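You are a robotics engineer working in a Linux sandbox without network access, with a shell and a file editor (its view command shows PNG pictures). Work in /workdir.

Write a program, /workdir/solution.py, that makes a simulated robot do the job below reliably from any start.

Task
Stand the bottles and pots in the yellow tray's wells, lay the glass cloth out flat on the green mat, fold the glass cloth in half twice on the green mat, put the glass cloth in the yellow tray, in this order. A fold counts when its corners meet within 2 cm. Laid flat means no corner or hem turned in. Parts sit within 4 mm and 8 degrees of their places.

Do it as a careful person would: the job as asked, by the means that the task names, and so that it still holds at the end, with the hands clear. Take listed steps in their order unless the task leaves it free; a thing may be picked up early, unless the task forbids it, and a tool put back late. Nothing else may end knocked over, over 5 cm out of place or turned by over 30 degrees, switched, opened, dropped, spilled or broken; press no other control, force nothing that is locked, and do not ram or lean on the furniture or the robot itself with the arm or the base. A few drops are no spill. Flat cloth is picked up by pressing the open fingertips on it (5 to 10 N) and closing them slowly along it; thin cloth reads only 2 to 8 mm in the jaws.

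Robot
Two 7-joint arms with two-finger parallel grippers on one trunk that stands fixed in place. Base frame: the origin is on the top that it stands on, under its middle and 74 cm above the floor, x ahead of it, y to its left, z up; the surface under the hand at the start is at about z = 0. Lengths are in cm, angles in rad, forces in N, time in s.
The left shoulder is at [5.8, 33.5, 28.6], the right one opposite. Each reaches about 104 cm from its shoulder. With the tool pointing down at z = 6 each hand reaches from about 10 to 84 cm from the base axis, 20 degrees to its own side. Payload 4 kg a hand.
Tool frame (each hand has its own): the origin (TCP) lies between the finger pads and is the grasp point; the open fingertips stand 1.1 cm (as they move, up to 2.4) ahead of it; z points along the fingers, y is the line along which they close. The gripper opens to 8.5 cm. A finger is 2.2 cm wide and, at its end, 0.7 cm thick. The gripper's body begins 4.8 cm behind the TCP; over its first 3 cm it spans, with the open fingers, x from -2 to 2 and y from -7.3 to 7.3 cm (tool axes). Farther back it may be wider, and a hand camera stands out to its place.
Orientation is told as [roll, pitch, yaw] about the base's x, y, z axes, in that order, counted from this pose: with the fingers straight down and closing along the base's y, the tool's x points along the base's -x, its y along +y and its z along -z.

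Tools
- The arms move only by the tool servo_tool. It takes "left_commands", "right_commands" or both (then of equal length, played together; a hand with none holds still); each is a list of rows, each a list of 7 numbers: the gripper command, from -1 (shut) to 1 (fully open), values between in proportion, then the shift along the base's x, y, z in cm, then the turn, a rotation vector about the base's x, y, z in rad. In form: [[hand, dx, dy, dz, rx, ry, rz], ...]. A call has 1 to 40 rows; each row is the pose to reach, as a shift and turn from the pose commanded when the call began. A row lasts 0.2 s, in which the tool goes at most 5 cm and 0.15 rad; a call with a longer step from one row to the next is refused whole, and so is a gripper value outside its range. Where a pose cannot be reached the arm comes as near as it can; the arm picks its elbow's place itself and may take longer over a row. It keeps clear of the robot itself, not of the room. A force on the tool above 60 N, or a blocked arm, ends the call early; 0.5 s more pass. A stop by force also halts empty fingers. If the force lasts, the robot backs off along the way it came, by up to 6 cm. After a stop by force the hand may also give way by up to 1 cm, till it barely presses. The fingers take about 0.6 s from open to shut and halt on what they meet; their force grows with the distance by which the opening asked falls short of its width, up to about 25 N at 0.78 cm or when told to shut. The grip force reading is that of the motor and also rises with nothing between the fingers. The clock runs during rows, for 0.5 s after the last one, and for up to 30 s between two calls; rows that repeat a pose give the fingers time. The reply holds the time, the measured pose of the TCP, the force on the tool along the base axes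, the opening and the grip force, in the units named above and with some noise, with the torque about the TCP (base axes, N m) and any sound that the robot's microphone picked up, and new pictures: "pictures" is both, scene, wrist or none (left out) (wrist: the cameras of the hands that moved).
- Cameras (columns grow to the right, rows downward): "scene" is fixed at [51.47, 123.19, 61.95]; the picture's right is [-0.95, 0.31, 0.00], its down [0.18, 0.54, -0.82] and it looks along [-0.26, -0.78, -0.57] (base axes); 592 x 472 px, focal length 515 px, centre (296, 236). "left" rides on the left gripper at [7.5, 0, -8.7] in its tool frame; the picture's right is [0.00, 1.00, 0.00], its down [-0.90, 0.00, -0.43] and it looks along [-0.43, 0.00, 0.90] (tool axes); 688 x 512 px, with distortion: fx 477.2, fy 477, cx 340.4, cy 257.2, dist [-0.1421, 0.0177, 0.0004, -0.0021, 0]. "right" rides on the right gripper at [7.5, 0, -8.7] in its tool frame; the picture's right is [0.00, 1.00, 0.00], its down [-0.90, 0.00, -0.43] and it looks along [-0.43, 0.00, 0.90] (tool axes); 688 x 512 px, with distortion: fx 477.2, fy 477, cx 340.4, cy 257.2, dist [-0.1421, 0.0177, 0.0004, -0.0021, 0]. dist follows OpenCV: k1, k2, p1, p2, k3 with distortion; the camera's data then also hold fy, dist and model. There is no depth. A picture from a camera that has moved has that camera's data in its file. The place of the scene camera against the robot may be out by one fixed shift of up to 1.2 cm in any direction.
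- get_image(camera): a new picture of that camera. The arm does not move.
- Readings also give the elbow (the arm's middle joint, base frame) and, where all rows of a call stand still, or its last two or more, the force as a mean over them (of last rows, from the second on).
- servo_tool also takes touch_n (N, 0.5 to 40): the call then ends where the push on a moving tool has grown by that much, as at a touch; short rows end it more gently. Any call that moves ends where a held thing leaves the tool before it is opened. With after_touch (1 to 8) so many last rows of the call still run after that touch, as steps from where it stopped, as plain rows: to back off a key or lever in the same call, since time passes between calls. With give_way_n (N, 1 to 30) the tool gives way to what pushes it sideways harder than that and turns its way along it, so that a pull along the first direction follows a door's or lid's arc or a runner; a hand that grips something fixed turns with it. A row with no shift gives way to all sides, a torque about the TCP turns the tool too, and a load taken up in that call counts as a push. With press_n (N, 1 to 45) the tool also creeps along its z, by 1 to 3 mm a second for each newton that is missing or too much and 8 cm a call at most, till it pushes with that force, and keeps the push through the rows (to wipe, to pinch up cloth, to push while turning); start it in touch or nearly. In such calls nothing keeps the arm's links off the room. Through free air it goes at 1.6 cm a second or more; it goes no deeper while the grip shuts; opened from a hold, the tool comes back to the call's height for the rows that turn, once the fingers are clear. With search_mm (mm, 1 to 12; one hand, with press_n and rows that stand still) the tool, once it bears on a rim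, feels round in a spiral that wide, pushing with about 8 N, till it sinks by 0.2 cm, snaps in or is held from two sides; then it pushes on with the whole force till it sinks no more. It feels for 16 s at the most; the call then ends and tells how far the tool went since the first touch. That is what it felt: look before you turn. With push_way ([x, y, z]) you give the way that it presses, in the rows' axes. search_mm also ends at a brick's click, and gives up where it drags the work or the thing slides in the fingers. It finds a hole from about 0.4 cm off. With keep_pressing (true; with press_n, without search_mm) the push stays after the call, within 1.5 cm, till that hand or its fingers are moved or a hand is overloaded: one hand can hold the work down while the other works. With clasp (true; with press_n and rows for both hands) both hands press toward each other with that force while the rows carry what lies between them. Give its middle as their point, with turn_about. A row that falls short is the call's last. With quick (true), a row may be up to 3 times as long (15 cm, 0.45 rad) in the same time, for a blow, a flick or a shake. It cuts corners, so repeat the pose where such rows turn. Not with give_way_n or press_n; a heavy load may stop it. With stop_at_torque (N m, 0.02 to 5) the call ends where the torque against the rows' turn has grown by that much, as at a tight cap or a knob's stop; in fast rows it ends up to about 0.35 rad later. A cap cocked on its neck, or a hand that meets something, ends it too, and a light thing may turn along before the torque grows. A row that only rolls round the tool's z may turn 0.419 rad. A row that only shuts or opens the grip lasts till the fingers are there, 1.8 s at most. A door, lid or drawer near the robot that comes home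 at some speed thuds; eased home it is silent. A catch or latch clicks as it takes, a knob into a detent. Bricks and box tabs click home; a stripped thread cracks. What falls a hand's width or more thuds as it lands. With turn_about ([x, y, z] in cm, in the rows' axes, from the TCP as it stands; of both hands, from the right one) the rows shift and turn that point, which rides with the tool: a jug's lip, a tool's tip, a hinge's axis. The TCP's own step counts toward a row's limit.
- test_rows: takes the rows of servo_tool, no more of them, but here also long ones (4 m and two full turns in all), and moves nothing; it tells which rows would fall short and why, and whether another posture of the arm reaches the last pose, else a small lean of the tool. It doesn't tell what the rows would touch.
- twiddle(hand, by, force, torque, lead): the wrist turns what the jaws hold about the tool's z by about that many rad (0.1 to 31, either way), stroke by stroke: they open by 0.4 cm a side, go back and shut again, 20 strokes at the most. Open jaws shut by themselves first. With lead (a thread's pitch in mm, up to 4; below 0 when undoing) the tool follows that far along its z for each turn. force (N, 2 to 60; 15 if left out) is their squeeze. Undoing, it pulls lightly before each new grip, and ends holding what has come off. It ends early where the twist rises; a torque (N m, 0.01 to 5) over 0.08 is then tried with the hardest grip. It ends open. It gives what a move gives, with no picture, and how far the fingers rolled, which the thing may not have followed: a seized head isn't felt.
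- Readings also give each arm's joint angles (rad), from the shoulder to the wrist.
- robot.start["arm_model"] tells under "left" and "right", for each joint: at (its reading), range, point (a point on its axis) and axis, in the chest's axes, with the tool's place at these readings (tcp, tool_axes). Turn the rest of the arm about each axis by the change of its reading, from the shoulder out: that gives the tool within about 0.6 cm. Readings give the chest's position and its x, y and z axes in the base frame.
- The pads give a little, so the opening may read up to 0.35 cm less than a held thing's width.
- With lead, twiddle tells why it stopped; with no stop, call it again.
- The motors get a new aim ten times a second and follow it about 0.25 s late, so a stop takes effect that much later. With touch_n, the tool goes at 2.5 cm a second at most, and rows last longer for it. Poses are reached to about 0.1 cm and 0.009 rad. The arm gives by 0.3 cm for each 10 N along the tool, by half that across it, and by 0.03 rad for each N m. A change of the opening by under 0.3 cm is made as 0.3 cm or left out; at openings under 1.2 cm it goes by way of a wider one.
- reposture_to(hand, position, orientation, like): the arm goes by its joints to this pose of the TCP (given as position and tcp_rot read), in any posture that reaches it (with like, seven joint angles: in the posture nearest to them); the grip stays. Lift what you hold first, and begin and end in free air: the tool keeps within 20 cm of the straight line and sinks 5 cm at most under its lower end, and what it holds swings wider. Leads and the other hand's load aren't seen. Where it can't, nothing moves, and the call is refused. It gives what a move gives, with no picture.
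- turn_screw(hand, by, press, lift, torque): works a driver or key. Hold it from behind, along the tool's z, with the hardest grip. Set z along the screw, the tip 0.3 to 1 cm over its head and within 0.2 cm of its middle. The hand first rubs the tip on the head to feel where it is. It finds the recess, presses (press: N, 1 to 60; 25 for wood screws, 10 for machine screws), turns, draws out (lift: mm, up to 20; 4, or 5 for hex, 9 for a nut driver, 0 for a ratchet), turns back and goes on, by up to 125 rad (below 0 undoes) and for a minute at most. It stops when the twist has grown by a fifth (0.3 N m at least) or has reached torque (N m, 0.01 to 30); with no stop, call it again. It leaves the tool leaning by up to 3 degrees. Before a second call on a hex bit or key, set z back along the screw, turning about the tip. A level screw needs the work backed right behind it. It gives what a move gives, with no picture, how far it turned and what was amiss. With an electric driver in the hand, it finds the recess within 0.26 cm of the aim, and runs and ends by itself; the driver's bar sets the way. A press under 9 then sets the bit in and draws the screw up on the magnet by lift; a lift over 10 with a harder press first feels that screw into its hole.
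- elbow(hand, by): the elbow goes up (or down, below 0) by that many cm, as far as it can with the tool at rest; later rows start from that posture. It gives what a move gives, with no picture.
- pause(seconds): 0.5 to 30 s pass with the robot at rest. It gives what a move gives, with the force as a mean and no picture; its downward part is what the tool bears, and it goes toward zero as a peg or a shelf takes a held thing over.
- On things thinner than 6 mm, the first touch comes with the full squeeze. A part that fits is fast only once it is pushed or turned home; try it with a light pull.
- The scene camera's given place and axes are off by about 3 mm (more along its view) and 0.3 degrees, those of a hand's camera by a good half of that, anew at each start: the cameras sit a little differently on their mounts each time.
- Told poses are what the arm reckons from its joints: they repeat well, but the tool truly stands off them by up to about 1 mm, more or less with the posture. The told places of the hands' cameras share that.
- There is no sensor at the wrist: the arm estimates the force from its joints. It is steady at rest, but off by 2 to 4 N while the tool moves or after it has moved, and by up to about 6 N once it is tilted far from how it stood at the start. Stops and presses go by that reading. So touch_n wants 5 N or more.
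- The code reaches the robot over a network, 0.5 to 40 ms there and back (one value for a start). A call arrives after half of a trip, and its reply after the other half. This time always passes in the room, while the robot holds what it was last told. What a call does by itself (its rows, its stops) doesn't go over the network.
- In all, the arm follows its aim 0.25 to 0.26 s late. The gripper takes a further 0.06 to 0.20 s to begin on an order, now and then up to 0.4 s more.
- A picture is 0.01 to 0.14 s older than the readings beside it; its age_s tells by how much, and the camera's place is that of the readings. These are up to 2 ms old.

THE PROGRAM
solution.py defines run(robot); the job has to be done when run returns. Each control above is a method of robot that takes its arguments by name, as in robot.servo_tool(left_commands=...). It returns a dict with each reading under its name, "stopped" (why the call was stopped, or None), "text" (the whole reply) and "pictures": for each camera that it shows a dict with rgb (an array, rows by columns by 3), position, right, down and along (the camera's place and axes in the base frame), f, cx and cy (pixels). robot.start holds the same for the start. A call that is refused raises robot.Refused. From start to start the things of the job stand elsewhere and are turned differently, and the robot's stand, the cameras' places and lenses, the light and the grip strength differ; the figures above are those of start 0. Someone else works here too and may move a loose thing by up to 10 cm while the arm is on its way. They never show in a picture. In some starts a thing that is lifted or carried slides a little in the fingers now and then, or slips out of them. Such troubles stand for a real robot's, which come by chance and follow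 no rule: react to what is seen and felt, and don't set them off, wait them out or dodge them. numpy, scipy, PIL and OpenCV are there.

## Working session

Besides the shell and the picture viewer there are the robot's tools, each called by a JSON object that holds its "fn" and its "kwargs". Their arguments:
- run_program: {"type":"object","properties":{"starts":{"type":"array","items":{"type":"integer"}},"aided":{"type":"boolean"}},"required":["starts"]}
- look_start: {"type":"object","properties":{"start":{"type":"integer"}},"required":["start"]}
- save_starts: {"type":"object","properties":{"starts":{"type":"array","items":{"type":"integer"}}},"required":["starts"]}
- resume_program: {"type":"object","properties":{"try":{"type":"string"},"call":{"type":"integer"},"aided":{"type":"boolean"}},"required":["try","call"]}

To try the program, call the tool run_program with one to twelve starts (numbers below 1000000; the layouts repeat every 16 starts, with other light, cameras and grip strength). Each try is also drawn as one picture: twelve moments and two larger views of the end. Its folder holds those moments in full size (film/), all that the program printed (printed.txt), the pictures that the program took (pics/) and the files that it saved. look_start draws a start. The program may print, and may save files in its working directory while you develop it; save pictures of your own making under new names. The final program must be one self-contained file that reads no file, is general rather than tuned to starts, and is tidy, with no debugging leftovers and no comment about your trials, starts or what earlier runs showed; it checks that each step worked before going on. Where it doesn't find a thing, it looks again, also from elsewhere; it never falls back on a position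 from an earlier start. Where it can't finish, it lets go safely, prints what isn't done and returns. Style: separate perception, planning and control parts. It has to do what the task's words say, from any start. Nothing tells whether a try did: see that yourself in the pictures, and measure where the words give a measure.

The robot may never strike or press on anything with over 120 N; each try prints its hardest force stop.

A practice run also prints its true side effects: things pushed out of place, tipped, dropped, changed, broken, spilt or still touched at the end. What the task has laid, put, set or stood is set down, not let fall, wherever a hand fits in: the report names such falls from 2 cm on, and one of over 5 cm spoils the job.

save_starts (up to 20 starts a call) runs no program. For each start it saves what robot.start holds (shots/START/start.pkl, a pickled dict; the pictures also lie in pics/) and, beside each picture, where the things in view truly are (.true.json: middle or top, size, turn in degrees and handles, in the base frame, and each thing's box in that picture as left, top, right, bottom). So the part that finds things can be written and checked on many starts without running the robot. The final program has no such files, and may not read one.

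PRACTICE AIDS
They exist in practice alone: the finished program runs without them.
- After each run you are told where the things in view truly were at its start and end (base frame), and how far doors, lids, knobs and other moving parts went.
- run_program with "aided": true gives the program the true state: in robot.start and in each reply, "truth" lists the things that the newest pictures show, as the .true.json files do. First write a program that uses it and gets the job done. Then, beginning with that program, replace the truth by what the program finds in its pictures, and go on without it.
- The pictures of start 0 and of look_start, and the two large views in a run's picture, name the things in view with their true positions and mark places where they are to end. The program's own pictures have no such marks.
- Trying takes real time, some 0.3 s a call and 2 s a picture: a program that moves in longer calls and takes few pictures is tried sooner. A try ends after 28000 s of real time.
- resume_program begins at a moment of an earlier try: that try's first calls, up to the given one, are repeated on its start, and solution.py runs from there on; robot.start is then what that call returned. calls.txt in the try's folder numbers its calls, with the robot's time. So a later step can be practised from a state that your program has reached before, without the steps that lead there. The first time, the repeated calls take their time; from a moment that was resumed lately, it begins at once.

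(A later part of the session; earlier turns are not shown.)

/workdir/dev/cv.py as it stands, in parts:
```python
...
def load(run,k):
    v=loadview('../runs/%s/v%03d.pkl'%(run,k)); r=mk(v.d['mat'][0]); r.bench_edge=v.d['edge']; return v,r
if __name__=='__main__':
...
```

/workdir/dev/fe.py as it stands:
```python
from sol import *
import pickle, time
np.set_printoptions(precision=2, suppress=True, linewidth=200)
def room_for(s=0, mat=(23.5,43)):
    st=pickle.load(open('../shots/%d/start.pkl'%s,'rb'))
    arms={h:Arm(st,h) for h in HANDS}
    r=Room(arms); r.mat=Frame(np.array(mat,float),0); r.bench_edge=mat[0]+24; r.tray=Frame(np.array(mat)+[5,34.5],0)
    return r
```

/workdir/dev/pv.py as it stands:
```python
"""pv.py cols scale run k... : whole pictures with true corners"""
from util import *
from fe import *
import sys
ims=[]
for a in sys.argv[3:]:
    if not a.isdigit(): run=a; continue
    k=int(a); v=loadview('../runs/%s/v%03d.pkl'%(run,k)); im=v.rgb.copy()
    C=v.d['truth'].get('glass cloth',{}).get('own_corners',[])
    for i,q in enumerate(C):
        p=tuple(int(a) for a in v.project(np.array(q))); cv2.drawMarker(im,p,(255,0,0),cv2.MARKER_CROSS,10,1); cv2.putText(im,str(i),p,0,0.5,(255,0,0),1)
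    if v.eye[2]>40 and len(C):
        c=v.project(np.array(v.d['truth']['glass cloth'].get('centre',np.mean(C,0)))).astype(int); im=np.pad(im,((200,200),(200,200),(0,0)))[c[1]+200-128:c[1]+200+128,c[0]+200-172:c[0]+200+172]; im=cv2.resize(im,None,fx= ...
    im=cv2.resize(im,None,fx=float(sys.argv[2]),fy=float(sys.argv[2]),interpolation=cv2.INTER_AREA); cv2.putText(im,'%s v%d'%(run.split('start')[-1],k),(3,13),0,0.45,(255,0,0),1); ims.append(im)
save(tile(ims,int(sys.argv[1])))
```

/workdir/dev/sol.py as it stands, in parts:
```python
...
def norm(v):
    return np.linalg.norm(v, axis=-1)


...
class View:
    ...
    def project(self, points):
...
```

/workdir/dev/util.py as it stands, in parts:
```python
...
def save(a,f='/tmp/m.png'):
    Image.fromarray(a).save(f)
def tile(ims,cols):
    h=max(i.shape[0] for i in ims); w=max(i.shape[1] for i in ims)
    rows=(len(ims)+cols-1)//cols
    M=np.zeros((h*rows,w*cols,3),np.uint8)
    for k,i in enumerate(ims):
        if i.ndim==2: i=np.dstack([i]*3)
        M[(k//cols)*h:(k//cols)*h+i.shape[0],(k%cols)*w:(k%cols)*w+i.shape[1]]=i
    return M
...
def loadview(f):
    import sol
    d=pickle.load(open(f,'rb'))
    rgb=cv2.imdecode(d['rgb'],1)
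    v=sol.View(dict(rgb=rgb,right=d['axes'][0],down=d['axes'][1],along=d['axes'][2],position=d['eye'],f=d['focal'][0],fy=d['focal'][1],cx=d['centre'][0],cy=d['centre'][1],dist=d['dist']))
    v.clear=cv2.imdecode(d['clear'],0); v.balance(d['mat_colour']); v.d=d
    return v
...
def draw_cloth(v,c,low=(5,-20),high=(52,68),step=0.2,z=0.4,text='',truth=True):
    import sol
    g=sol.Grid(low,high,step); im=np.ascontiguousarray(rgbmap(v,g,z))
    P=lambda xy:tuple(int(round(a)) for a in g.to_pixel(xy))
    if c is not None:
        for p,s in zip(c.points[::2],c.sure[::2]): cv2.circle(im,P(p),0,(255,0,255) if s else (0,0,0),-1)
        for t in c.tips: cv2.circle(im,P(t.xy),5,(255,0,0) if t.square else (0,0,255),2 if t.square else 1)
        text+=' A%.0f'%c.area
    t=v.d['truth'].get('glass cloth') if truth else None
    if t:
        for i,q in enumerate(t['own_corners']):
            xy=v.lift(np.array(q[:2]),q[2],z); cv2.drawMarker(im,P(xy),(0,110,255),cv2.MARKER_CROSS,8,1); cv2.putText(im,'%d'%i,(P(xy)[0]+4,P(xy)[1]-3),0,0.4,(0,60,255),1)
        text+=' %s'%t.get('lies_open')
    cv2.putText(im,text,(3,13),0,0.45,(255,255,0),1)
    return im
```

```bash
cd /workdir/dev; for s in 19 29 26 27; do grep -B3 -A8 "PICKUP crease" ../runs/063_start$s/log.txt | grep -v "look_closely\|folds_seen\|PICKUP\|SLIDE" | cut -c1-290; grep -B6 "PICKUP crease" ../runs/063_start$s/log.txt | grep look_at_cloth | cut -c1-290; echo; done; python3 pv.py 4 0.62 063_start19 65 70 71 72 063_start29 92 97 98 99 063_start26 95 100 101 102
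```

```text
[368 764/1432] look_at_corner ([40.92 28.38]) -> -0.21 v67 c3 inset 0.21 z 0.40
[371 769/1439] look_at_corner ([40.44 60.01]) -> 0.27 v68 c2 inset -0.11 z 0.80
[373 772/1443] look_at_corner ([ 8.94 59.53]) -> 0.64 v69 c1 inset 0.14 z 0.40
[373 772/1445] PERFORM {'right': ('[25.14 30.55]', '(1.59, 0.00)', '[28.53 25.68  3.65]', '[0.25 0.  ]'), 'left': ('[24.73 57.35]', '(1.59, 0.00)', '[28.53 52.48  3.65]', '[0.25 0.  ]')}
[375 778/1452]   . servo_tool stopped in row 1 (left hand): the arm was blocked (upper arm on something outside); the command  [4.62, 70.89, 24.24] [38.0, -44.99, 30.09]
[386 811/1526] PINCH [0.2, 0.4]
[403 851/1608] look_at_cloth () -> cloth ('v72', 506, 4, '(F([35.45 39.05] 0.000), [15.89 31.9 ], 0.22, [0.34 0.31 0.24 0.1 ])', (0.52, [[43.0, 23.2, 0.4], [42.8, 54.8, 0.6], [43.3, 54.7, 0.8], [41.4, 25.5, 0.6]]))
[363 755/1422] look_at_cloth () -> cloth ('v65', 985, 3, '(F([24.93 43.95] 0.015), [31.5  31.64], 0.33, [0.34 0.52 0.09 0.47])', (1.0, [[9.7, 28.2, 0.7], [9.3, 59.3, 0.4], [40.4, 59.9, 0.8], [40.6, 28.7, 0.4]]))

[610 1334/2516] look_at_corner ([43.7  25.72]) -> 0.06 v94 c3 inset 0.48 z 0.50
[613 1339/2525] look_at_corner ([42.54 57.2 ]) -> 0.04 v95 c2 inset -0.25 z 0.40
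[615 1342/2528] look_at_corner ([11.29 56.05]) -> 0.24 v96 c1 inset 0.11 z 0.40
[615 1342/2528] PERFORM {'right': ('[27.99 27.5 ]', '(1.61, 0.00)', '[28.48 25.76  3.65]', '[0.25 0.  ]'), 'left': ('[27.   54.28]', '(-1.53, 0.00)', '[27.95 53.23  4.07]', '[ 0.47 -0.28]')}
[626 1370/2567] PINCH [0.39, 0.23]
[642 1406/2630] look_at_cloth () -> cloth ('v99', 506, 1, '(F([34.98 39.73] 0.002), [15.8  32.21], 0.86, [0.35 0.2  1.06 0.82])', (0.52, [[42.5, 23.5, 0.4], [42.5, 54.7, 1.1], [40.9, 55.9, 0.4], [43.0, 25.4, 0.7]]))
[605 1324/2502] look_at_cloth () -> cloth ('v92', 984, 3, '(F([27.49 40.89] 0.037), [31.28 31.51], 0.41, [-0.24  0.49  0.46  0.63])', (0.98, [[12.3, 24.4, 1.2], [11.1, 55.3, 0.4], [42.5, 56.8, 0.4], [43.2, 25.9, 0.5]]))

[664 1445/2632] look_at_corner ([42.58 23.18]) -> 0.39 v97 c3 inset 0.02 z 0.70
[667 1450/2636] look_at_corner ([40.47 54.77]) -> 0.21 v98 c2 inset -0.29 z 0.50
[669 1453/2640] look_at_corner ([ 9.35 52.69]) -> 0.47 v99 c1 inset 0.71 z 1.10
[669 1453/2641] PERFORM {'right': ('[26.86 24.57]', '(1.64, 0.00)', '[23.59 23.26  3.65]', '[ 0.25 -0.  ]'), 'left': ('[25.07 51.31]', '(-1.50, 0.00)', '[23.06 50.73  4.07]', '[ 0.47 -0.28]')}
[680 1483/2683] PINCH [0.4, 0.2]
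[696 1521/2747] look_at_cloth () -> cloth ('v102', 500, 4, '(F([30.08 36.71] 0.010), [15.77 31.73], 0.20, [0.04 0.12 0.12 0.18])', (0.5, [[38.2, 20.9, 0.4], [37.7, 52.2, 0.4], [37.9, 52.5, 0.8], [37.9, 21.7, 1.7]]))
[659 1437/2625] look_at_cloth () -> cloth ('v95', 982, 3, '(F([25.96 37.94] 0.067), [31.19 31.66], 0.81, [-0.13  0.3   0.07  0.76])', (0.98, [[11.4, 21.3, 1.3], [9.7, 51.8, 1.1], [40.6, 54.7, 0.5], [42.6, 23.5, 0.7]]))

[490 1048/2029] look_at_corner ([43.53 22.69]) -> 0.07 v77 c0 inset 0.03 z 1.50
[493 1053/2034] look_at_corner ([42.94 54.23]) -> -0.14 v78 c3 inset 0.38 z 0.40
[495 1056/2038] look_at_corner ([11.46 53.64]) -> 0.30 v79 c2 inset -0.11 z 0.90
[495 1056/2040] PERFORM {'right': ('[27.75 24.77]', '(1.59, 0.00)', '[28.3  25.68  3.65]', '[0.25 0.  ]'), 'left': ('[27.25 51.57]', '(-1.55, 0.00)', '[27.78 53.14  4.07]', '[ 0.47 -0.28]')}
[506 1085/2080] PINCH [0.29, 0.21]
[522 1122/2144] look_at_cloth () -> cloth ('v82', 506, 3, '(F([34.72 39.32] 0.002), [15.92 31.82], 0.38, [0.13 0.6  0.42 0.1 ])', (0.49, [[42.2, 23.8, 2.2], [42.7, 24.2, 0.4], [42.6, 55.3, 0.4], [42.4, 54.7, 0.5]]))
[485 1039/2021] look_at_cloth () -> cloth ('v75', 990, 4, '(F([27.5  38.17] 0.019), [31.48 31.54], 0.56, [0.45 0.1  0.83 0.14])', (0.98, [[43.5, 22.9, 1.5], [12.6, 22.6, 0.7], [11.7, 53.6, 0.9], [42.7, 53.8, 0.4]]))
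```

View /tmp/m.png

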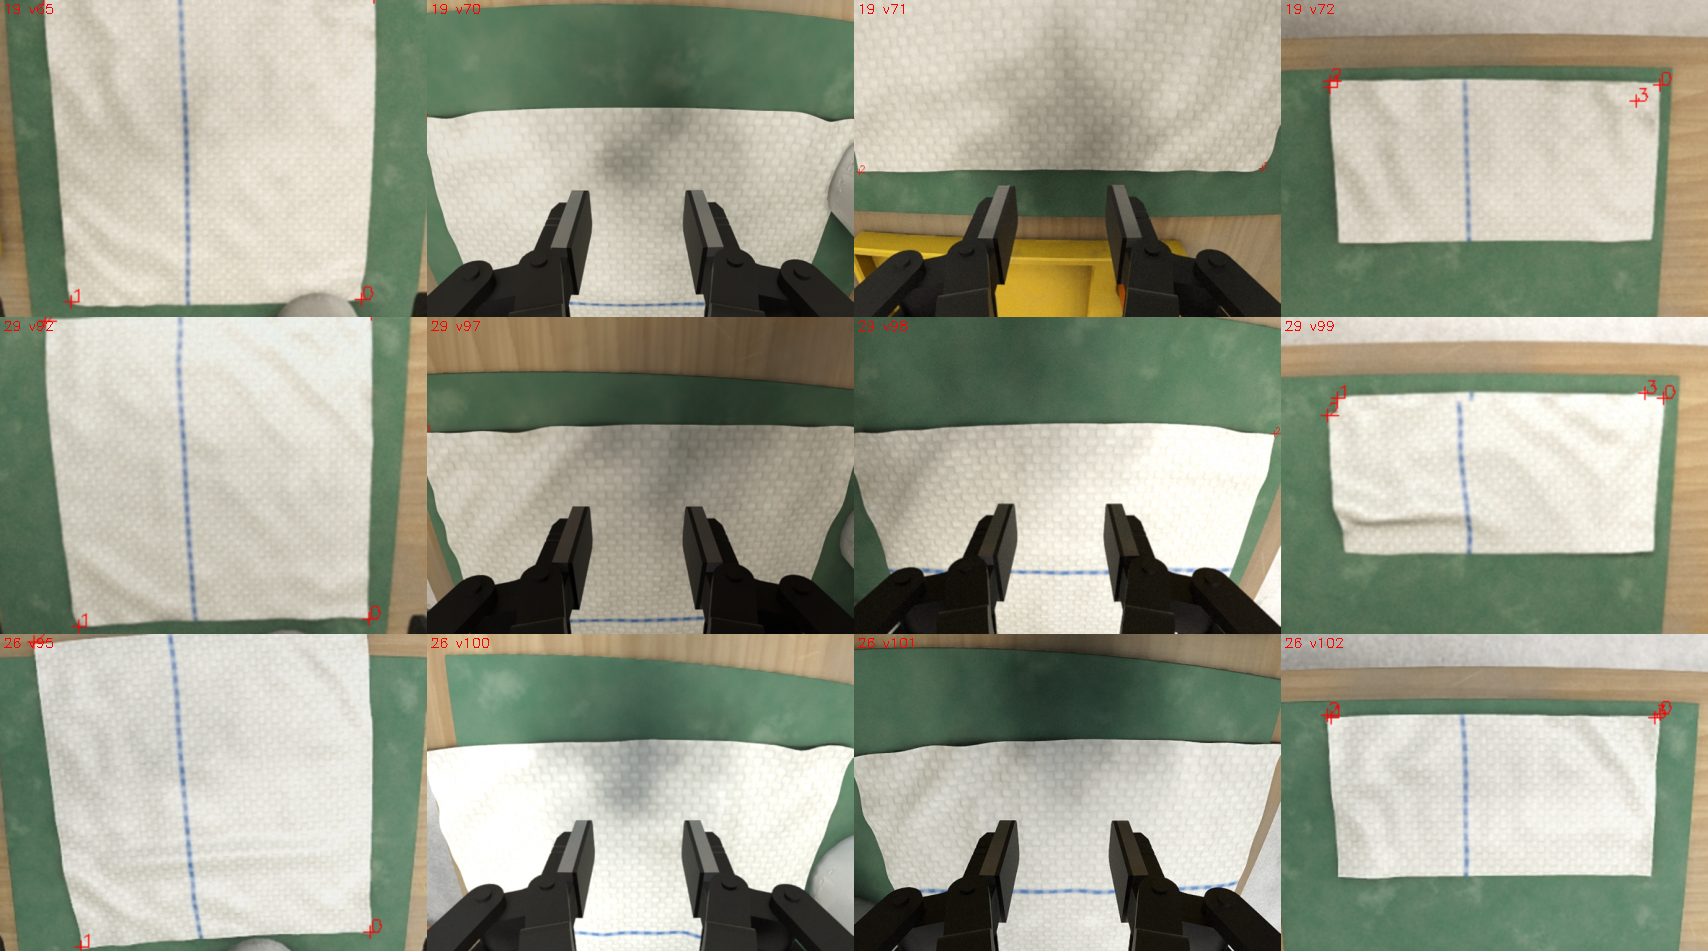

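```bash
cd /workdir/dev; cat > zz.py <<'E'
"""zz.py cols run:k:corner ... zoom with contrast"""
from util import *
from fe import *
import sys
ims=[]
for a in sys.argv[2:]:
    run,k,i=a.split(':'); v=loadview('../runs/%s/v%03d.pkl'%(run,int(k))); C=np.array(v.d['truth']['glass cloth']['own_corners']); p=v.project(C[int(i)]).astype(int)
    R=int(5.5*477/norm(C[int(i)]-v.eye)); im=np.pad(v.rgb,((200,200),(200,200),(0,0)))[p[1]+200-R:p[1]+200+R,p[0]+200-R:p[0]+200+R]; s=380/(2*R)
    im=cv2.resize(im,(380,380),interpolation=cv2.INTER_CUBIC).astype(float); top=np.percentile(im.mean(2),95); im=np.clip((im-0.5*top)/(0.52*top)*255,0,255).astype(np.uint8)
    for n,q in enumerate(C): cv2.circle(im,tuple(((v.project(q)-p+R+0.5)*s).astype(int).tolist()),2,(255,0,0),-1)
    cv2.putText(im,a[9:],(3,13),0,0.45,(255,255,0),1); ims.append(im)
save(tile(ims,int(sys.argv[1])))
E
python3 zz.py 4 063_start19:67:3 063_start19:72:3 063_start19:74:3 063_start19:75:3 063_start19:80:3 063_start31:53:3 063_start31:58:3 063_start27:82:0 063_start27:87:0 063_start14:66:0 063_start14:71:0 063_start24:76:0
```

```text
(no output)
```

View /tmp/m.png

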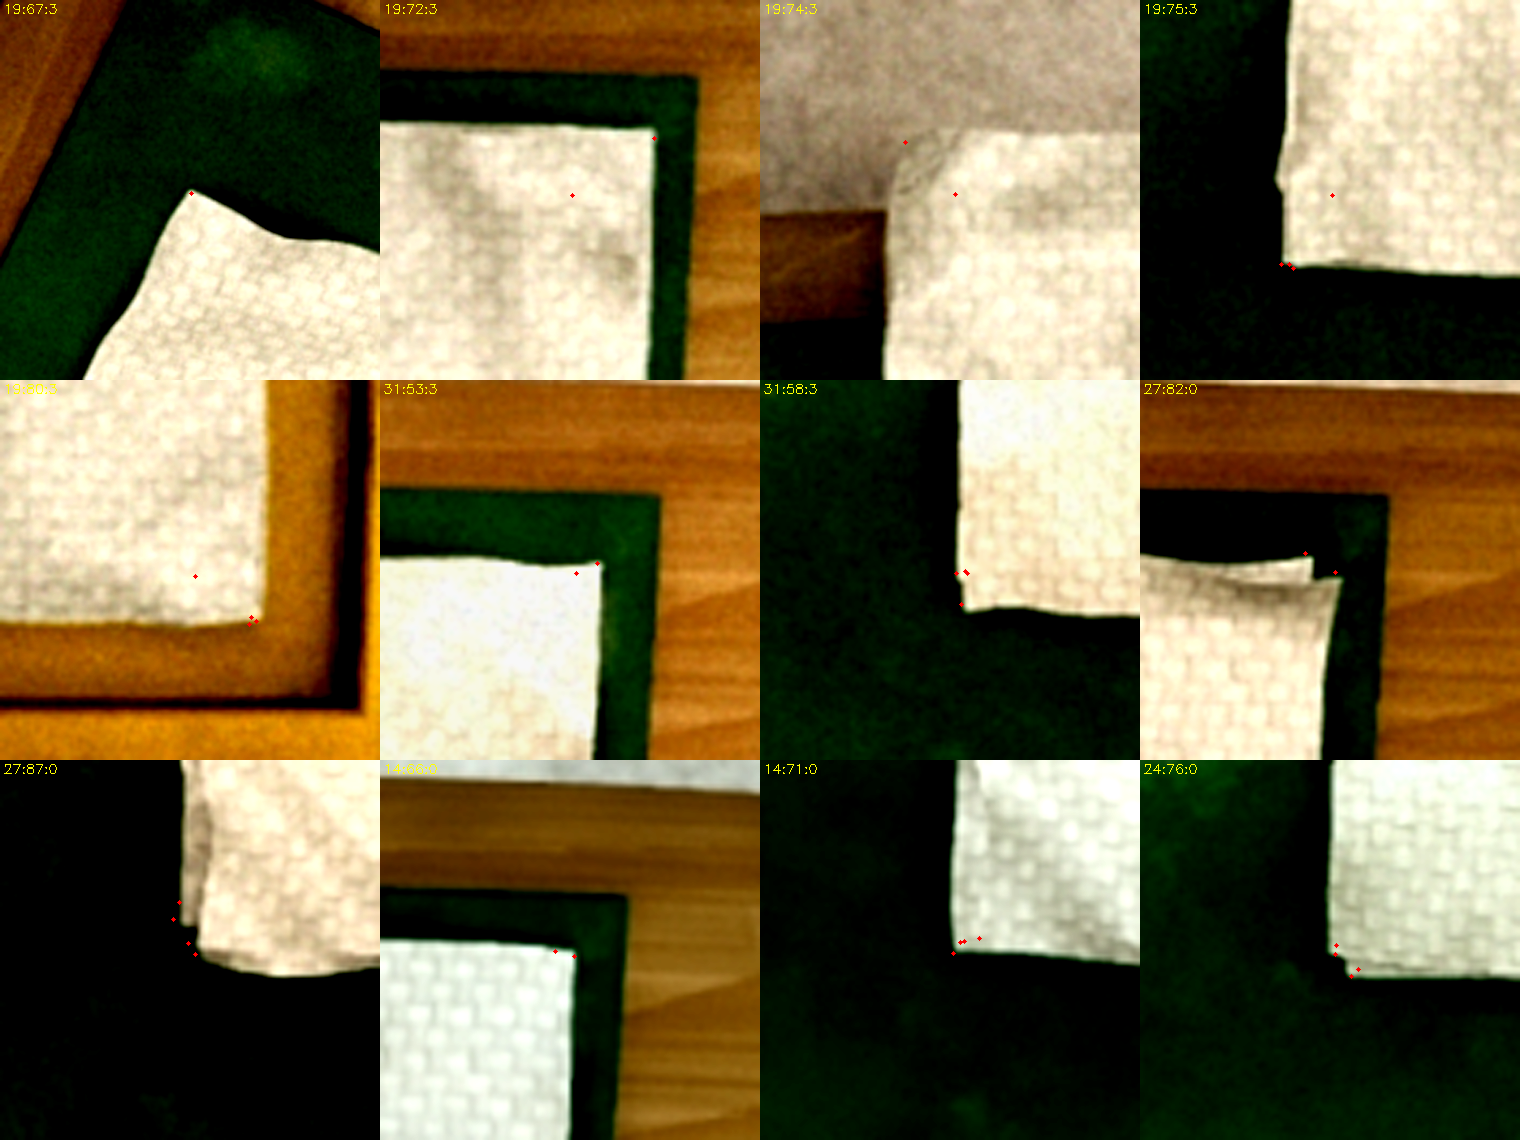

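```bash
cd /workdir/dev; p(){ grep "look_at_cloth.*'v$2'" ../runs/063_start$1/log.txt | cut -c1-260; }; p 21 39; p 21 42; p 27 62; p 27 64; p 28 65; p 28 67; p 28 70; p 28 72; p 14 52; p 24 59; grep -h "blocked\|force on" ../runs/063_start{19,20,24,29}/log.txt | cut -c1-230; grep -h -B2 -A1 "REFUSED" ../runs/063_*/log.txt | cut -c1-330; grep -h "left the tool" ../runs/063_start19/log.txt | cut -c1-50
```

```text
[214 410/707] look_at_cloth () -> cloth ('v39', 990, 4, '(F([26.48 34.  ] -0.045), [31.45 31.6 ], 0.63, [ 0.76 -0.02  0.48  0.33])', (0.99, [[42.8, 48.8, 0.8], [41.6, 17.6, 1.3], [10.3, 19.9, 0.4], [11.7, 50.3, 0.4]]))
[233 450/758] look_at_cloth () -> cloth ('v42', 964, 4, '(F([23.33 31.8 ] -0.108), [31.51 31.38], 0.55, [0.03 0.22 0.35 0.51])', (0.99, [[40.8, 45.5, 0.8], [37.2, 14.4, 1.0], [6.3, 17.9, 0.4], [9.8, 48.8, 0.4]]))
[408 878/1824] look_at_cloth () -> cloth ('v62', 976, 4, '(F([27.34 39.35] 0.079), [31.18 31.42], 0.70, [ 0.73 -0.01  0.99  0.46])', (0.97, [[44.2, 25.0, 1.5], [13.6, 23.5, 1.0], [11.1, 53.5, 1.0], [41.1, 55.8, 0.4]]))
[421 904/1849] look_at_cloth () -> cloth ('v64', 969, 3, '(F([30.73 43.01] 0.105), [31.28 31.22], 0.56, [0.81 0.1  0.75 0.39])', (0.97, [[48.1, 29.2, 1.0], [17.4, 26.9, 1.0], [14.0, 56.5, 1.1], [44.3, 59.9, 0.4]]))
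[451 1038/2143] look_at_cloth () -> cloth ('v65', 990, 3, '(F([29.32 37.45] 0.046), [31.34 31.72], 0.83, [0.14 0.16 1.22 0.85])', (0.98, [[45.5, 22.5, 0.8], [14.8, 21.5, 1.9], [13.3, 51.9, 0.4], [43.7, 52.8, 0.4]]))
[464 1063/2176] look_at_cloth () -> cloth ('v67', 943, 2, '(F([33.05 41.08] 0.062), [31.7  31.55], 0.51, [0.26 0.12 0.73 0.79])', (0.98, [[49.5, 26.3, 0.1], [18.7, 24.9, 1.9], [16.6, 55.3, 0.4], [46.9, 57.3, 0.1]]))
[487 1122/2276] look_at_cloth () -> cloth ('v70', 991, 3, '(F([28.81 37.09] 0.037), [31.38 31.64], 0.65, [0.07 0.18 0.9  0.79])', (0.98, [[44.8, 21.9, 0.8], [13.8, 21.2, 1.7], [12.6, 51.5, 0.4], [43.2, 52.9, 0.4]]))
[500 1147/2302] look_at_cloth () -> cloth ('v72', 994, 3, '(F([30.86 39.28] 0.048), [31.5  31.64], 0.64, [0.13 0.17 0.32 0.79])', (0.99, [[47.1, 24.3, 0.5], [16.1, 23.2, 1.7], [14.5, 53.6, 0.4], [45.7, 55.7, 0.3]]))
[325 659/1197] look_at_cloth () -> cloth ('v52', 953, 3, '(F([26.34 35.97] -0.083), [31.02 31.58], 2.00, [ 2.65  0.13  1.55 -0.31])', (0.95, [[40.3, 18.9, 0.1], [11.6, 22.9, 0.4], [11.8, 53.3, 0.5], [41.5, 49.3, 2.1]]))
[321 633/1189] look_at_cloth () -> cloth ('v59', 948, 4, '(F([22.62 35.51] -0.027), [31.38 31.33], 0.47, [0.38 0.54 0.08 0.4 ])', (0.98, [[6.4, 20.7, 0.4], [37.5, 19.6, 0.8], [38.7, 50.7, 0.4], [7.3, 51.1, 0.5]]))
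[106 189/280]   . servo_tool stopped in row 6 (left hand): the force on the tool changed by as much as was asked; the comman  [18.1, 84.66, 6.75] [38.02, -45.01, 29.98]
[375 778/1452]   . servo_tool stopped in row 1 (left hand): the arm was blocked (upper arm on something outside); the command  [4.62, 70.89, 24.24] [38.0, -44.99, 30.09]
[ 38 82/141]   . servo_tool stopped in row 8 (left hand): the force on the tool changed by as much as was asked; the comman  [17.9, 69.61, 5.77] [38.01, -45.01, 30.0]
[339 758/1635]   . servo_tool stopped in row 36 (left hand): the arm was blocked (forearm on something outside); the commande  [5.35, 17.3, 34.56] [6.62, -1.29, 34.67]
[ 82 152/231]   . servo_tool stopped in row 8 (left hand): the force on the tool changed by as much as was asked; the comman  [17.86, 69.09, 5.01] [37.98, -45.03, 29.96]
[166 320/524]   . servo_tool stopped in row 3 (right hand): the force on the tool changed by as much as was asked; the comma  [30.62, 15.83, 3.28] [21.41, -5.14, 3.14]
[ 38 80/133]   . servo_tool stopped in row 8 (left hand): the force on the tool changed by as much as was asked; the comman  [17.86, 69.68, 6.34] [37.97, -45.02, 29.98]
[133 253/375]   . servo_tool stopped in row 6 (left hand): the arm was blocked (forearm on something outside); the commanded  [8.02, 14.1, 35.26] [12.33, 2.42, 35.38]
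[233 502/1016]   . servo_tool stopped in row 3 (left hand): the arm was blocked (forearm on something outside); the commanded  [8.34, 15.02, 34.35] [6.84, -1.45, 34.35]
[  7 15/19] find_mat () -> F([23.83 43.31] -0.005) 
[  9 19/28] find_tray () -> F([28.77 77.79] -0.000) 
[ 17 34/52] REFUSED reposture_to it found no way there; nothing moved {'hand': 'left', 'position': [20.46526402290368, 77.79739635531425, 19.999988112858148], 'orientation': [2.239452024889731e-06, 5.11017760107535e-06, -0.00041984595943600847], 'like': [-1.2612919181403472, 0.47993675223505566, 0.000390775168173171, 1.586805799
[ 20 38/57] mount_error_from (F([28.77 77.79] -0.000)) -> ([ 0.15  0.1  -0.09  0.   -0.    0.  ], F([28.66 77.54] -0.004)) 
--
[117 209/286] PICKUP pair True [array([29.87, 10.27]), array([40.62,  3.03])] F([45.46  7.32] 3.142) r-0.7 7.4s
[117 209/286] PERFORM {'right': ('[29.52  9.59]', '(-2.23, 0.00)', '[43.45  3.1   3.1 ]', '[0. 0.]'), 'left': ('[42.13  3.6 ]', '(3.13, -0.45)', '[38.93 14.42  3.34]', '[ 0.24 -0.37]')}
[123 229/300] REFUSED reposture_to it found no way there; nothing moved {'hand': 'left', 'position': [46.529204689495614, 3.544760566488396, 20.00001078722903], 'orientation': [-1.7507367140456864e-06, -0.44999942151672334, 3.129598170605977], 'like': [0.49950034487885736, 0.8422133193002106, 0.00035124195135393917, 1.0098047535
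[126 234/305] look_closely () -> [ 0.73 -1.59] v25
[214 447/902]   . servo_tool stopped in row 3 (lef
[410 867/1646]   . servo_tool stopped in row 3 (le
[447 962/1811]   . servo_tool stopped in row 3 (le
```

```bash
cd /workdir/dev; ls ../runs/063_start29 | head -20 | tr '\n' ' '; ls ../runs/063_start29/film; grep -h "blocked" ../runs/0[2-6]*/log.txt | sed 's/; the comm[a-z ]* / /' | cut -c1-190 | awk '{$1=$2=$3=$4=$5=""; print}' | cut -c1-170 | grep -v "row 2 \|hand on" | head -40
```

```text
calls.txt film film.png log.txt pics printed.txt solution.py v001.pkl v002.pkl v003.pkl v004.pkl v005.pkl v006.pkl v007.pkl v008.pkl v009.pkl v010.pkl v011.pkl v012.pkl v013.pkl 00_0s.png
01_41s.png
02_100s.png
03_150s.png
04_218s.png
05_322s.png
06_511s.png
07_704s.png
08_876s.png
09_1030s.png
10_1288s.png
11_1496s.png
     in row 30 (left hand): the arm was blocked (forearm on something outside) [11.71, 23.64, 33.75] [10.15, 0.36, 34.08]
     in row 3 (left hand): the arm was blocked (forearm on something outside) [11.37, 22.44, 33.53] [8.97, -0.92, 34.06]
     in row 3 (left hand): the arm was blocked (forearm on something outside) [11.06, 21.17, 33.33] [7.79, -2.2, 34.09]
     in row 37 (left hand): the arm was blocked (forearm on something outside) [11.65, 18.99, 34.07] [11.26, -4.95, 34.24]
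     in row 3 (left hand): the arm was blocked (forearm on something outside) [10.99, 19.05, 34.04] [10.35, -5.03, 34.06]
     in row 37 (left hand): the arm was blocked (upper arm on something outside) [12.22, 19.44, 34.1] [11.04, -4.17, 34.06]
     in row 38 (left hand): the arm was blocked (upper arm on something outside) [11.07, 18.36, 34.1] [9.78, -4.59, 33.98]
     in row 6 (left hand): the arm was blocked (forearm on something outside) [14.92, 10.33, 19.97] [38.05, -44.94, 29.96]
     in row 1 (left hand): the arm was blocked (upper arm on something outside) [4.62, 70.89, 24.24] [38.0, -44.99, 30.09]
     in row 36 (left hand): the arm was blocked (forearm on something outside) [5.35, 17.3, 34.56] [6.62, -1.29, 34.67]
     in row 6 (left hand): the arm was blocked (forearm on something outside) [8.02, 14.1, 35.26] [12.33, 2.42, 35.38]
     in row 3 (left hand): the arm was blocked (forearm on something outside) [8.34, 15.02, 34.35] [6.84, -1.45, 34.35]
```

View /workdir/start0/pics/000_scene.png

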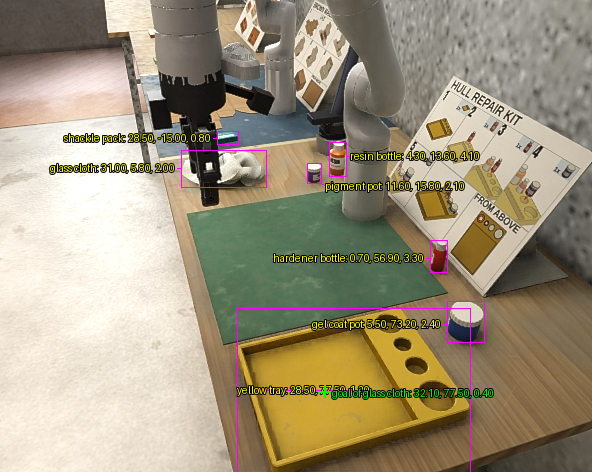

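```bash
cd /workdir; dev/build.sh; wc -l src/* solution.py; cat dev/build.sh dev/ed.py dev/t_full.py; cat src/10_head* src/20_geometry*
```

```text
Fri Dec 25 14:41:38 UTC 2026
    73 src/10_head.py
   127 src/20_geometry.py
   319 src/30_perception.py
   106 src/35_cloth_perception.py
   316 src/40_planning.py
   479 src/50_cloth_planning.py
   161 src/60_control.py
   262 src/70_job_containers.py
   263 src/80_job_cloth.py
    33 src/90_run.py
  2139 solution.py
  4278 total
#!/bin/bash
cd /workdir
if [ -z "$1" ]; then cat src/*.py > solution.py; else cat src/*.py dev/harness.py dev/xlib.py dev/$1.py > solution.py; fi
cat src/*.py > dev/sol.py
python3 -m py_compile solution.py && python3 dev/fake.py | grep -v '\[\]$' | grep -v "\['STEP', 'yaw'\]" | cut -c1-200; date
def sub(f,a,b):
    s=open(f).read(); assert s.count(a)>=1,(f,a); open(f,'w').write(s.replace(a,b,1))
def cut(f,a,b,new):
    s=open(f).read(); i=s.index(a); j=s.index(b,i) if b else len(s); open(f,'w').write(s[:i]+new+s[j:])
HD,GE,PE,CP,PL,P,CT,JC,J,H,X=['/workdir/'+f for f in ('src/10_head.py','src/20_geometry.py','src/30_perception.py','src/35_cloth_perception.py','src/40_planning.py','src/50_cloth_planning.py','src/60_control.py','src/70_job_containers.py','src/80_job_cloth.py','dev/harness.py','dev/xlib.py')]
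CLOTH_TRIES = 26
MARGIN, FLAP, SMOOTHING = [(1.7, 2.8, 2.2), (2.3, 3.5, 3.0), (2.3, 2.8, 2.2)][{14: 0, 28: 1, 29: 2, 31: 0, 16: 1, 17: 2, 19: 0, 20: 1, 21: 2, 24: 0, 26: 1, 27: 2}.get(START, 0)]
log('VARIANT', MARGIN, FLAP, SMOOTHING)
"""Packs the hull repair kit.

The bottles and pots go into the yellow tray's wells; the glass cloth is spread on the green mat,
folded in half twice and laid in the tray.

Parts: the kit's measures, geometry, perception, planning, control, and the job that joins them.
Lengths are in cm, angles in rad, places in the robot's base frame. A pose is (position, axes).
"""
from collections import namedtuple
from contextlib import suppress
from dataclasses import dataclass
from itertools import permutations, product

import cv2
import numpy as np
from scipy.ndimage import gaussian_filter1d
from scipy.optimize import least_squares
from scipy.spatial.distance import cdist
from scipy.spatial.transform import Rotation

# ======================================================================================
# The kit and the hands
# ======================================================================================

HANDS = ('left', 'right')
OPEN = 8.5
FINGER_HALF_WIDTH = 1.1
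FINGER_END = 0.7
CAMERA_MOUNT = np.array([7.5, 0.0, -8.7])
CAMERA_PITCH = np.arctan2(0.43, 0.903)

MAT_SIDE = 41.6
MAT_TOP = 0.3
CLOTH_SIDE = 31.2
FOLDED_SIZES = ((31.5, 31.5), (15.8, 31.7), (15.9, 16.0))   # of the outline, by the number of folds

# The instruction board leans back behind the mat.
BOARD_WIDTH, BOARD_HEIGHT, BOARD_SLOPE = 42.0, 26.5, 0.94

# The tray's own x runs from its wells toward its recess.
TRAY_SIZE = np.array([28.8, 21.6])
TRAY_TOP = 2.4
TRAY_FLOOR = 0.4
RECESS_AT = np.array([3.6, 0.0])
RECESS_SIDE = 19.6


@dataclass(frozen=True)
class Container:
    name: str
    radius: float        # of the body
    shoulder: float      # height at which the body ends
    cap_radius: float
    height: float
    grip_height: float   # where the pads take it
    grip_width: float
    hue: tuple           # log(red / green) and log(blue / green) of the body, less those of white
    well_at: tuple       # in the tray's own frame
    well_radius: float


CONTAINERS = (
    Container('resin bottle', 2.1, 6.0, 1.3, 8.2, 4.4, 4.2, (0.74, -1.13), (-10.8, -7.9), 2.25),
    Container('hardener bottle', 1.3, 4.8, 0.9, 6.5, 3.6, 2.6, (1.38, -0.32), (-10.8, -3.0), 1.45),
    Container('pigment pot', 1.6, 3.1, 1.7, 4.1, 3.6, 3.4, (0.52, 0.8), (-10.8, 1.5), 1.75),
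    Container('gel coat pot', 2.5, 3.6, 2.6, 4.7, 3.9, 5.2, (-0.45, 0.68), (-10.8, 7.3), 2.65),
)


class Trouble(Exception):
    """A step did not work out; the caller looks again and tries anew."""


# ======================================================================================
# Geometry
# ======================================================================================

X, Y, UP = np.eye(3)
FINGERS_DOWN = np.diag([-1.0, 1.0, -1.0])
SQUARE = np.array([(-0.5, -0.5), (0.5, -0.5), (0.5, 0.5), (-0.5, 0.5)])


def norm(v):
    return np.linalg.norm(v, axis=-1)


def unit(v):
    v = np.asarray(v, float)
    return v / (np.linalg.norm(v) + 1e-12)


def wrap(angle):
    return (angle + np.pi) % (2 * np.pi) - np.pi


def heading(v):
    return np.arctan2(v[1], v[0])


def direction(angle):
    return np.array([np.cos(angle), np.sin(angle)])


def left_of(v):
    return np.array([-v[1], v[0]])


def cross2(a, b):
    return a[..., 0] * b[..., 1] - a[..., 1] * b[..., 0]


def at(xy, z=0.0):
    return np.array([xy[0], xy[1], z], float)


def turn(axis, angle):
    return Rotation.from_rotvec(unit(axis) * angle).as_matrix()


def turn_between(start, end):
    return Rotation.from_matrix(end @ start.T).as_rotvec()


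def blend(start, end, share):
    """The pose that share of the way from one pose to another."""
    return start[0] + share * (end[0] - start[0]), Rotation.from_rotvec(share * turn_between(start[1], end[1])).as_matrix() @ start[1]


def nearest_rotation(matrix):
    u, _, vt = np.linalg.svd(matrix)
    return u @ vt


def hand_axes(yaw, lean=0.0):
    """Fingers down, closing across the heading yaw. The camera is on the side opposite to that
    heading; a positive lean swings the fingertips toward the camera's side."""
    return turn(UP, yaw) @ turn(Y, lean) @ FINGERS_DOWN


def reaching_axes(way, slope, side):
    """Fingers that point along the heading way and down by the slope, one above the other. The camera
    is to their left (side 1) or right (side -1)."""
    along, aside = at(np.cos(slope) * direction(way), -np.sin(slope)), side * at(left_of(direction(way)))
    return np.column_stack([aside, np.cross(along, aside), along])


def fingertip_reach(opening):
    """How far the fingertips stand ahead of the TCP."""
    return 2.4 - 1.3 * (max(opening - 0.9, 0.0) / 7.6) ** 2


def camera_over(xy, height, yaw, slant):
    """The tool's pose from which its camera sees xy in mid picture, slant away from the vertical."""
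    axes = hand_axes(yaw, CAMERA_PITCH - slant)
    eye = at(xy - direction(yaw) * height * np.tan(slant), height)
    return eye - axes @ CAMERA_MOUNT, axes


@dataclass
class Frame:
    """A place and a heading on the bench."""
    origin: np.ndarray
    yaw: float

    @property
    def axes(self):
        return np.array([direction(self.yaw), left_of(direction(self.yaw))])

    def to_base(self, local):
        return self.origin + np.asarray(local, float) @ self.axes

    def to_local(self, xy):
        return (np.asarray(xy, float)[..., :2] - self.origin) @ self.axes.T


def box_distance(local, half):
    """Signed distance from a box with the given half sizes."""
    d = np.abs(local) - half
    return norm(np.maximum(d, 0)) + np.minimum(d.max(-1), 0)


def segment_distance(points, a, b):
    a, b = np.asarray(a, float), np.asarray(b, float)
    t = np.clip((points - a) @ (b - a) / ((b - a) @ (b - a) + 1e-12), 0, 1)
    return norm(points - a - t[..., None] * (b - a))


def fit_line(points):
    """A point on the best line, its direction from first to last point, and the worst misfit."""
    centre = points.mean(0)
    along = np.linalg.svd(points - centre, full_matrices=False)[2][0]
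    if along @ (points[-1] - points[0]) < 0:
        along = -along
    return centre, along, np.abs(cross2(points - centre, along)).max()


def lines_meet(p, d, q, e):
    return p + d * cross2(q - p, e) / (cross2(d, e) + 1e-9)
```

```bash
cd /workdir; cat src/35_cloth_perception*
```

```text
Tip = namedtuple('Tip', 'xy inward angle square index')
Rectangle = namedtuple('Rectangle', 'frame size corners misfit blunt')


class Cloth:
    """The cloth's outline from above, anticlockwise, with its tips. A square tip is a true corner."""

    STEP = 0.2

    def __init__(self, border, free):
        lengths = np.r_[0, np.cumsum(norm(np.diff(border, axis=0, append=border[:1])))]
        where = np.searchsorted(lengths, np.arange(0, lengths[-1], self.STEP / 4), 'right') - 1
        points, self.sure = gaussian_filter1d(border[where], 3, axis=0, mode='wrap')[::4], free[where[::4]]
        if cross2(points, np.roll(points, -1, 0)).sum() < 0:
            points, self.sure = points[::-1], self.sure[::-1]
        wedges = cross2(points, np.roll(points, -1, 0))
        self.points, self.area = points, wedges.sum() / 2
        self.centre = wedges @ (points + np.roll(points, -1, 0)) / (6 * self.area)
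        ahead, behind = (np.roll(points, round(k / self.STEP), 0) - points for k in (-2.5, 2.5))
        angles = np.arctan2(cross2(ahead, behind), (ahead * behind).sum(1)) % (2 * np.pi)
        self.tips = [self.tip_at(i) for i in np.flatnonzero(angles < 2.45)
                     if angles[i] <= angles[self.stretch(i, -2, 2)].min() and self.sure[self.stretch(i, -2.5, 2.5)].all()]

    def stretch(self, i, start, end):
        step = 1 if end > start else -1
        return (i + np.arange(round(start / self.STEP), round(end / self.STEP) + step, step)) % len(self.points)

    def tip_at(self, i):
        (p, d, bent_ahead), (q, e, bent_behind) = (fit_line(self.points[self.stretch(i, 0.6 * s, 4.5 * s)]) for s in (1, -1))
        apex, angle = lines_meet(p, d, q, e), np.arctan2(cross2(d, e), d @ e) % (2 * np.pi)
        blunt = norm(self.points[self.stretch(i, -1, 1)] - apex).min()
        square = abs(angle - np.pi / 2) < 0.22 and blunt < 0.55 and max(bent_ahead, bent_behind) < 0.22
        return Tip(apex if square else self.points[i], unit(d + e), angle, square, i)

    def as_rectangle(self, bench_edge):
        """The rectangle that fits the outline best: its frame, its sizes, and the outline's distance from it
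        at worst and at each corner. Where it stands a little over the bench's edge, it has its usual depth."""
        points = self.points[self.sure]
        centre, size, degrees = cv2.minAreaRect(self.points.astype(np.float32))
        quarters = round(degrees / 90)
        size = np.roll(size, quarters)
        cut_off = np.mean(self.points[:, 0] > bench_edge - 0.9) > 0.05
        depth = next((depth for depth in FOLDED_SIZES[1] if cut_off and -1 < depth - size[0] < 7), size[0])

        def misfit(v):
            return np.r_[box_distance(Frame(v[:2], v[2]).to_local(points), v[3:] / 2), cut_off * 3 * (v[3] - depth)]

        guess = [centre[0] + (depth - size[0]) / 2, centre[1], np.radians(degrees - 90 * quarters), depth, size[1]]
        fit = least_squares(misfit, guess, loss='soft_l1', f_scale=0.2)
        frame, size = Frame(fit.x[:2], fit.x[2]), fit.x[3:]
        corners = frame.to_base(size * SQUARE)
        blunt = [self.distance(np.minimum(corner, [bench_edge - 0.3, np.inf])) for corner in corners]
        return Rectangle(frame, size, corners, np.abs(fit.fun[:-1]).max(), np.array(blunt))

    def facing(self, way, least):
        """The clearly seen points at which the outline faces that way."""
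        along = np.roll(self.points, -3, 0) - np.roll(self.points, 3, 0)
        return self.points[self.sure & (cross2(way, along) > least * norm(along))]

    def locate(self, edge, within):
        """Where this outline has an edge that was seen before, or None."""
        found = [tip.xy for tip in self.tips if edge.is_tip and norm(tip.xy - edge.xy) < within and tip.inward @ edge.inward > 0.7] \
            or [xy for xy in self.facing(-edge.inward, 0.3) if norm(xy - edge.xy) < within]
        return min(found, key=lambda xy: norm(xy - edge.xy), default=None)

    def lies_like(self, earlier):
        """Whether the clearly seen part of this outline keeps to an earlier one."""
        return self.sure.sum() < 20 or np.median([abs(earlier.distance(xy)) for xy in self.points[self.sure][::3]]) < 0.8

    def bluntness(self, corner):
        """How far the outline stays from where the two sides that lead to a corner would meet."""
        i = np.argmin(norm(self.points - corner))
        (p, d, _), (q, e, _) = (fit_line(self.points[self.stretch(i, 3 * s, 9 * s)]) for s in (1, -1))
        return self.distance(lines_meet(p, d, q, e))

    def distance(self, xy):
        """Below zero inside the outline."""
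        return -cv2.pointPolygonTest(self.points.astype(np.float32), (float(xy[0]), float(xy[1])), True)


def cloth_patch(colour, seen, grid):
    """The largest pale patch, with the blue stripe that crosses it."""
    redder, bluer, brighter = np.moveaxis(colour, -1, 0)
    pale = seen & (redder > 0.16) & (redder < 0.5) & (woodiness(colour) < 0.45) & (brighter > -0.7)
    core = largest_patch(cv2.morphologyEx(pale.astype(np.uint8), cv2.MORPH_OPEN, grid.disc(0.6)))
    if not core.any():
        return core
    light = np.median(brighter[core > 0])
    stripe = seen & (bluer > 0.22) & (redder <= 0.2) & (brighter > light - 0.45)
    broad = cv2.morphologyEx(pale.astype(np.uint8), cv2.MORPH_OPEN, grid.disc(0.4))
    stripe &= cv2.morphologyEx(broad, cv2.MORPH_CLOSE, grid.disc(0.8)) > 0
    body = largest_patch(cv2.morphologyEx(broad | stripe, cv2.MORPH_CLOSE, grid.disc(0.3)))
    fringe = (cv2.dilate(body.astype(np.uint8), grid.disc(0.6)) > 0) & pale & (brighter > light - 0.35)
    return largest_patch(cv2.morphologyEx((body | fringe).astype(np.uint8), cv2.MORPH_OPEN, grid.disc(0.1))) > 0


def find_cloth(view, cloth_ground, centre, reach=45.0):
    """The cloth as the picture shows it on the part of the bench where it can lie, or None."""
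    grid = Grid.around(centre, reach, 0.1)
    colour, seen = view.top_map(grid, MAT_TOP + 0.1)
    seen &= cloth_ground(grid.xy)
    patch = cloth_patch(colour, seen, grid)
    if patch.sum() * grid.step ** 2 < min(60, 0.1 * reach ** 2):
        return None
    return Cloth(*border_of(patch, seen, grid))
```

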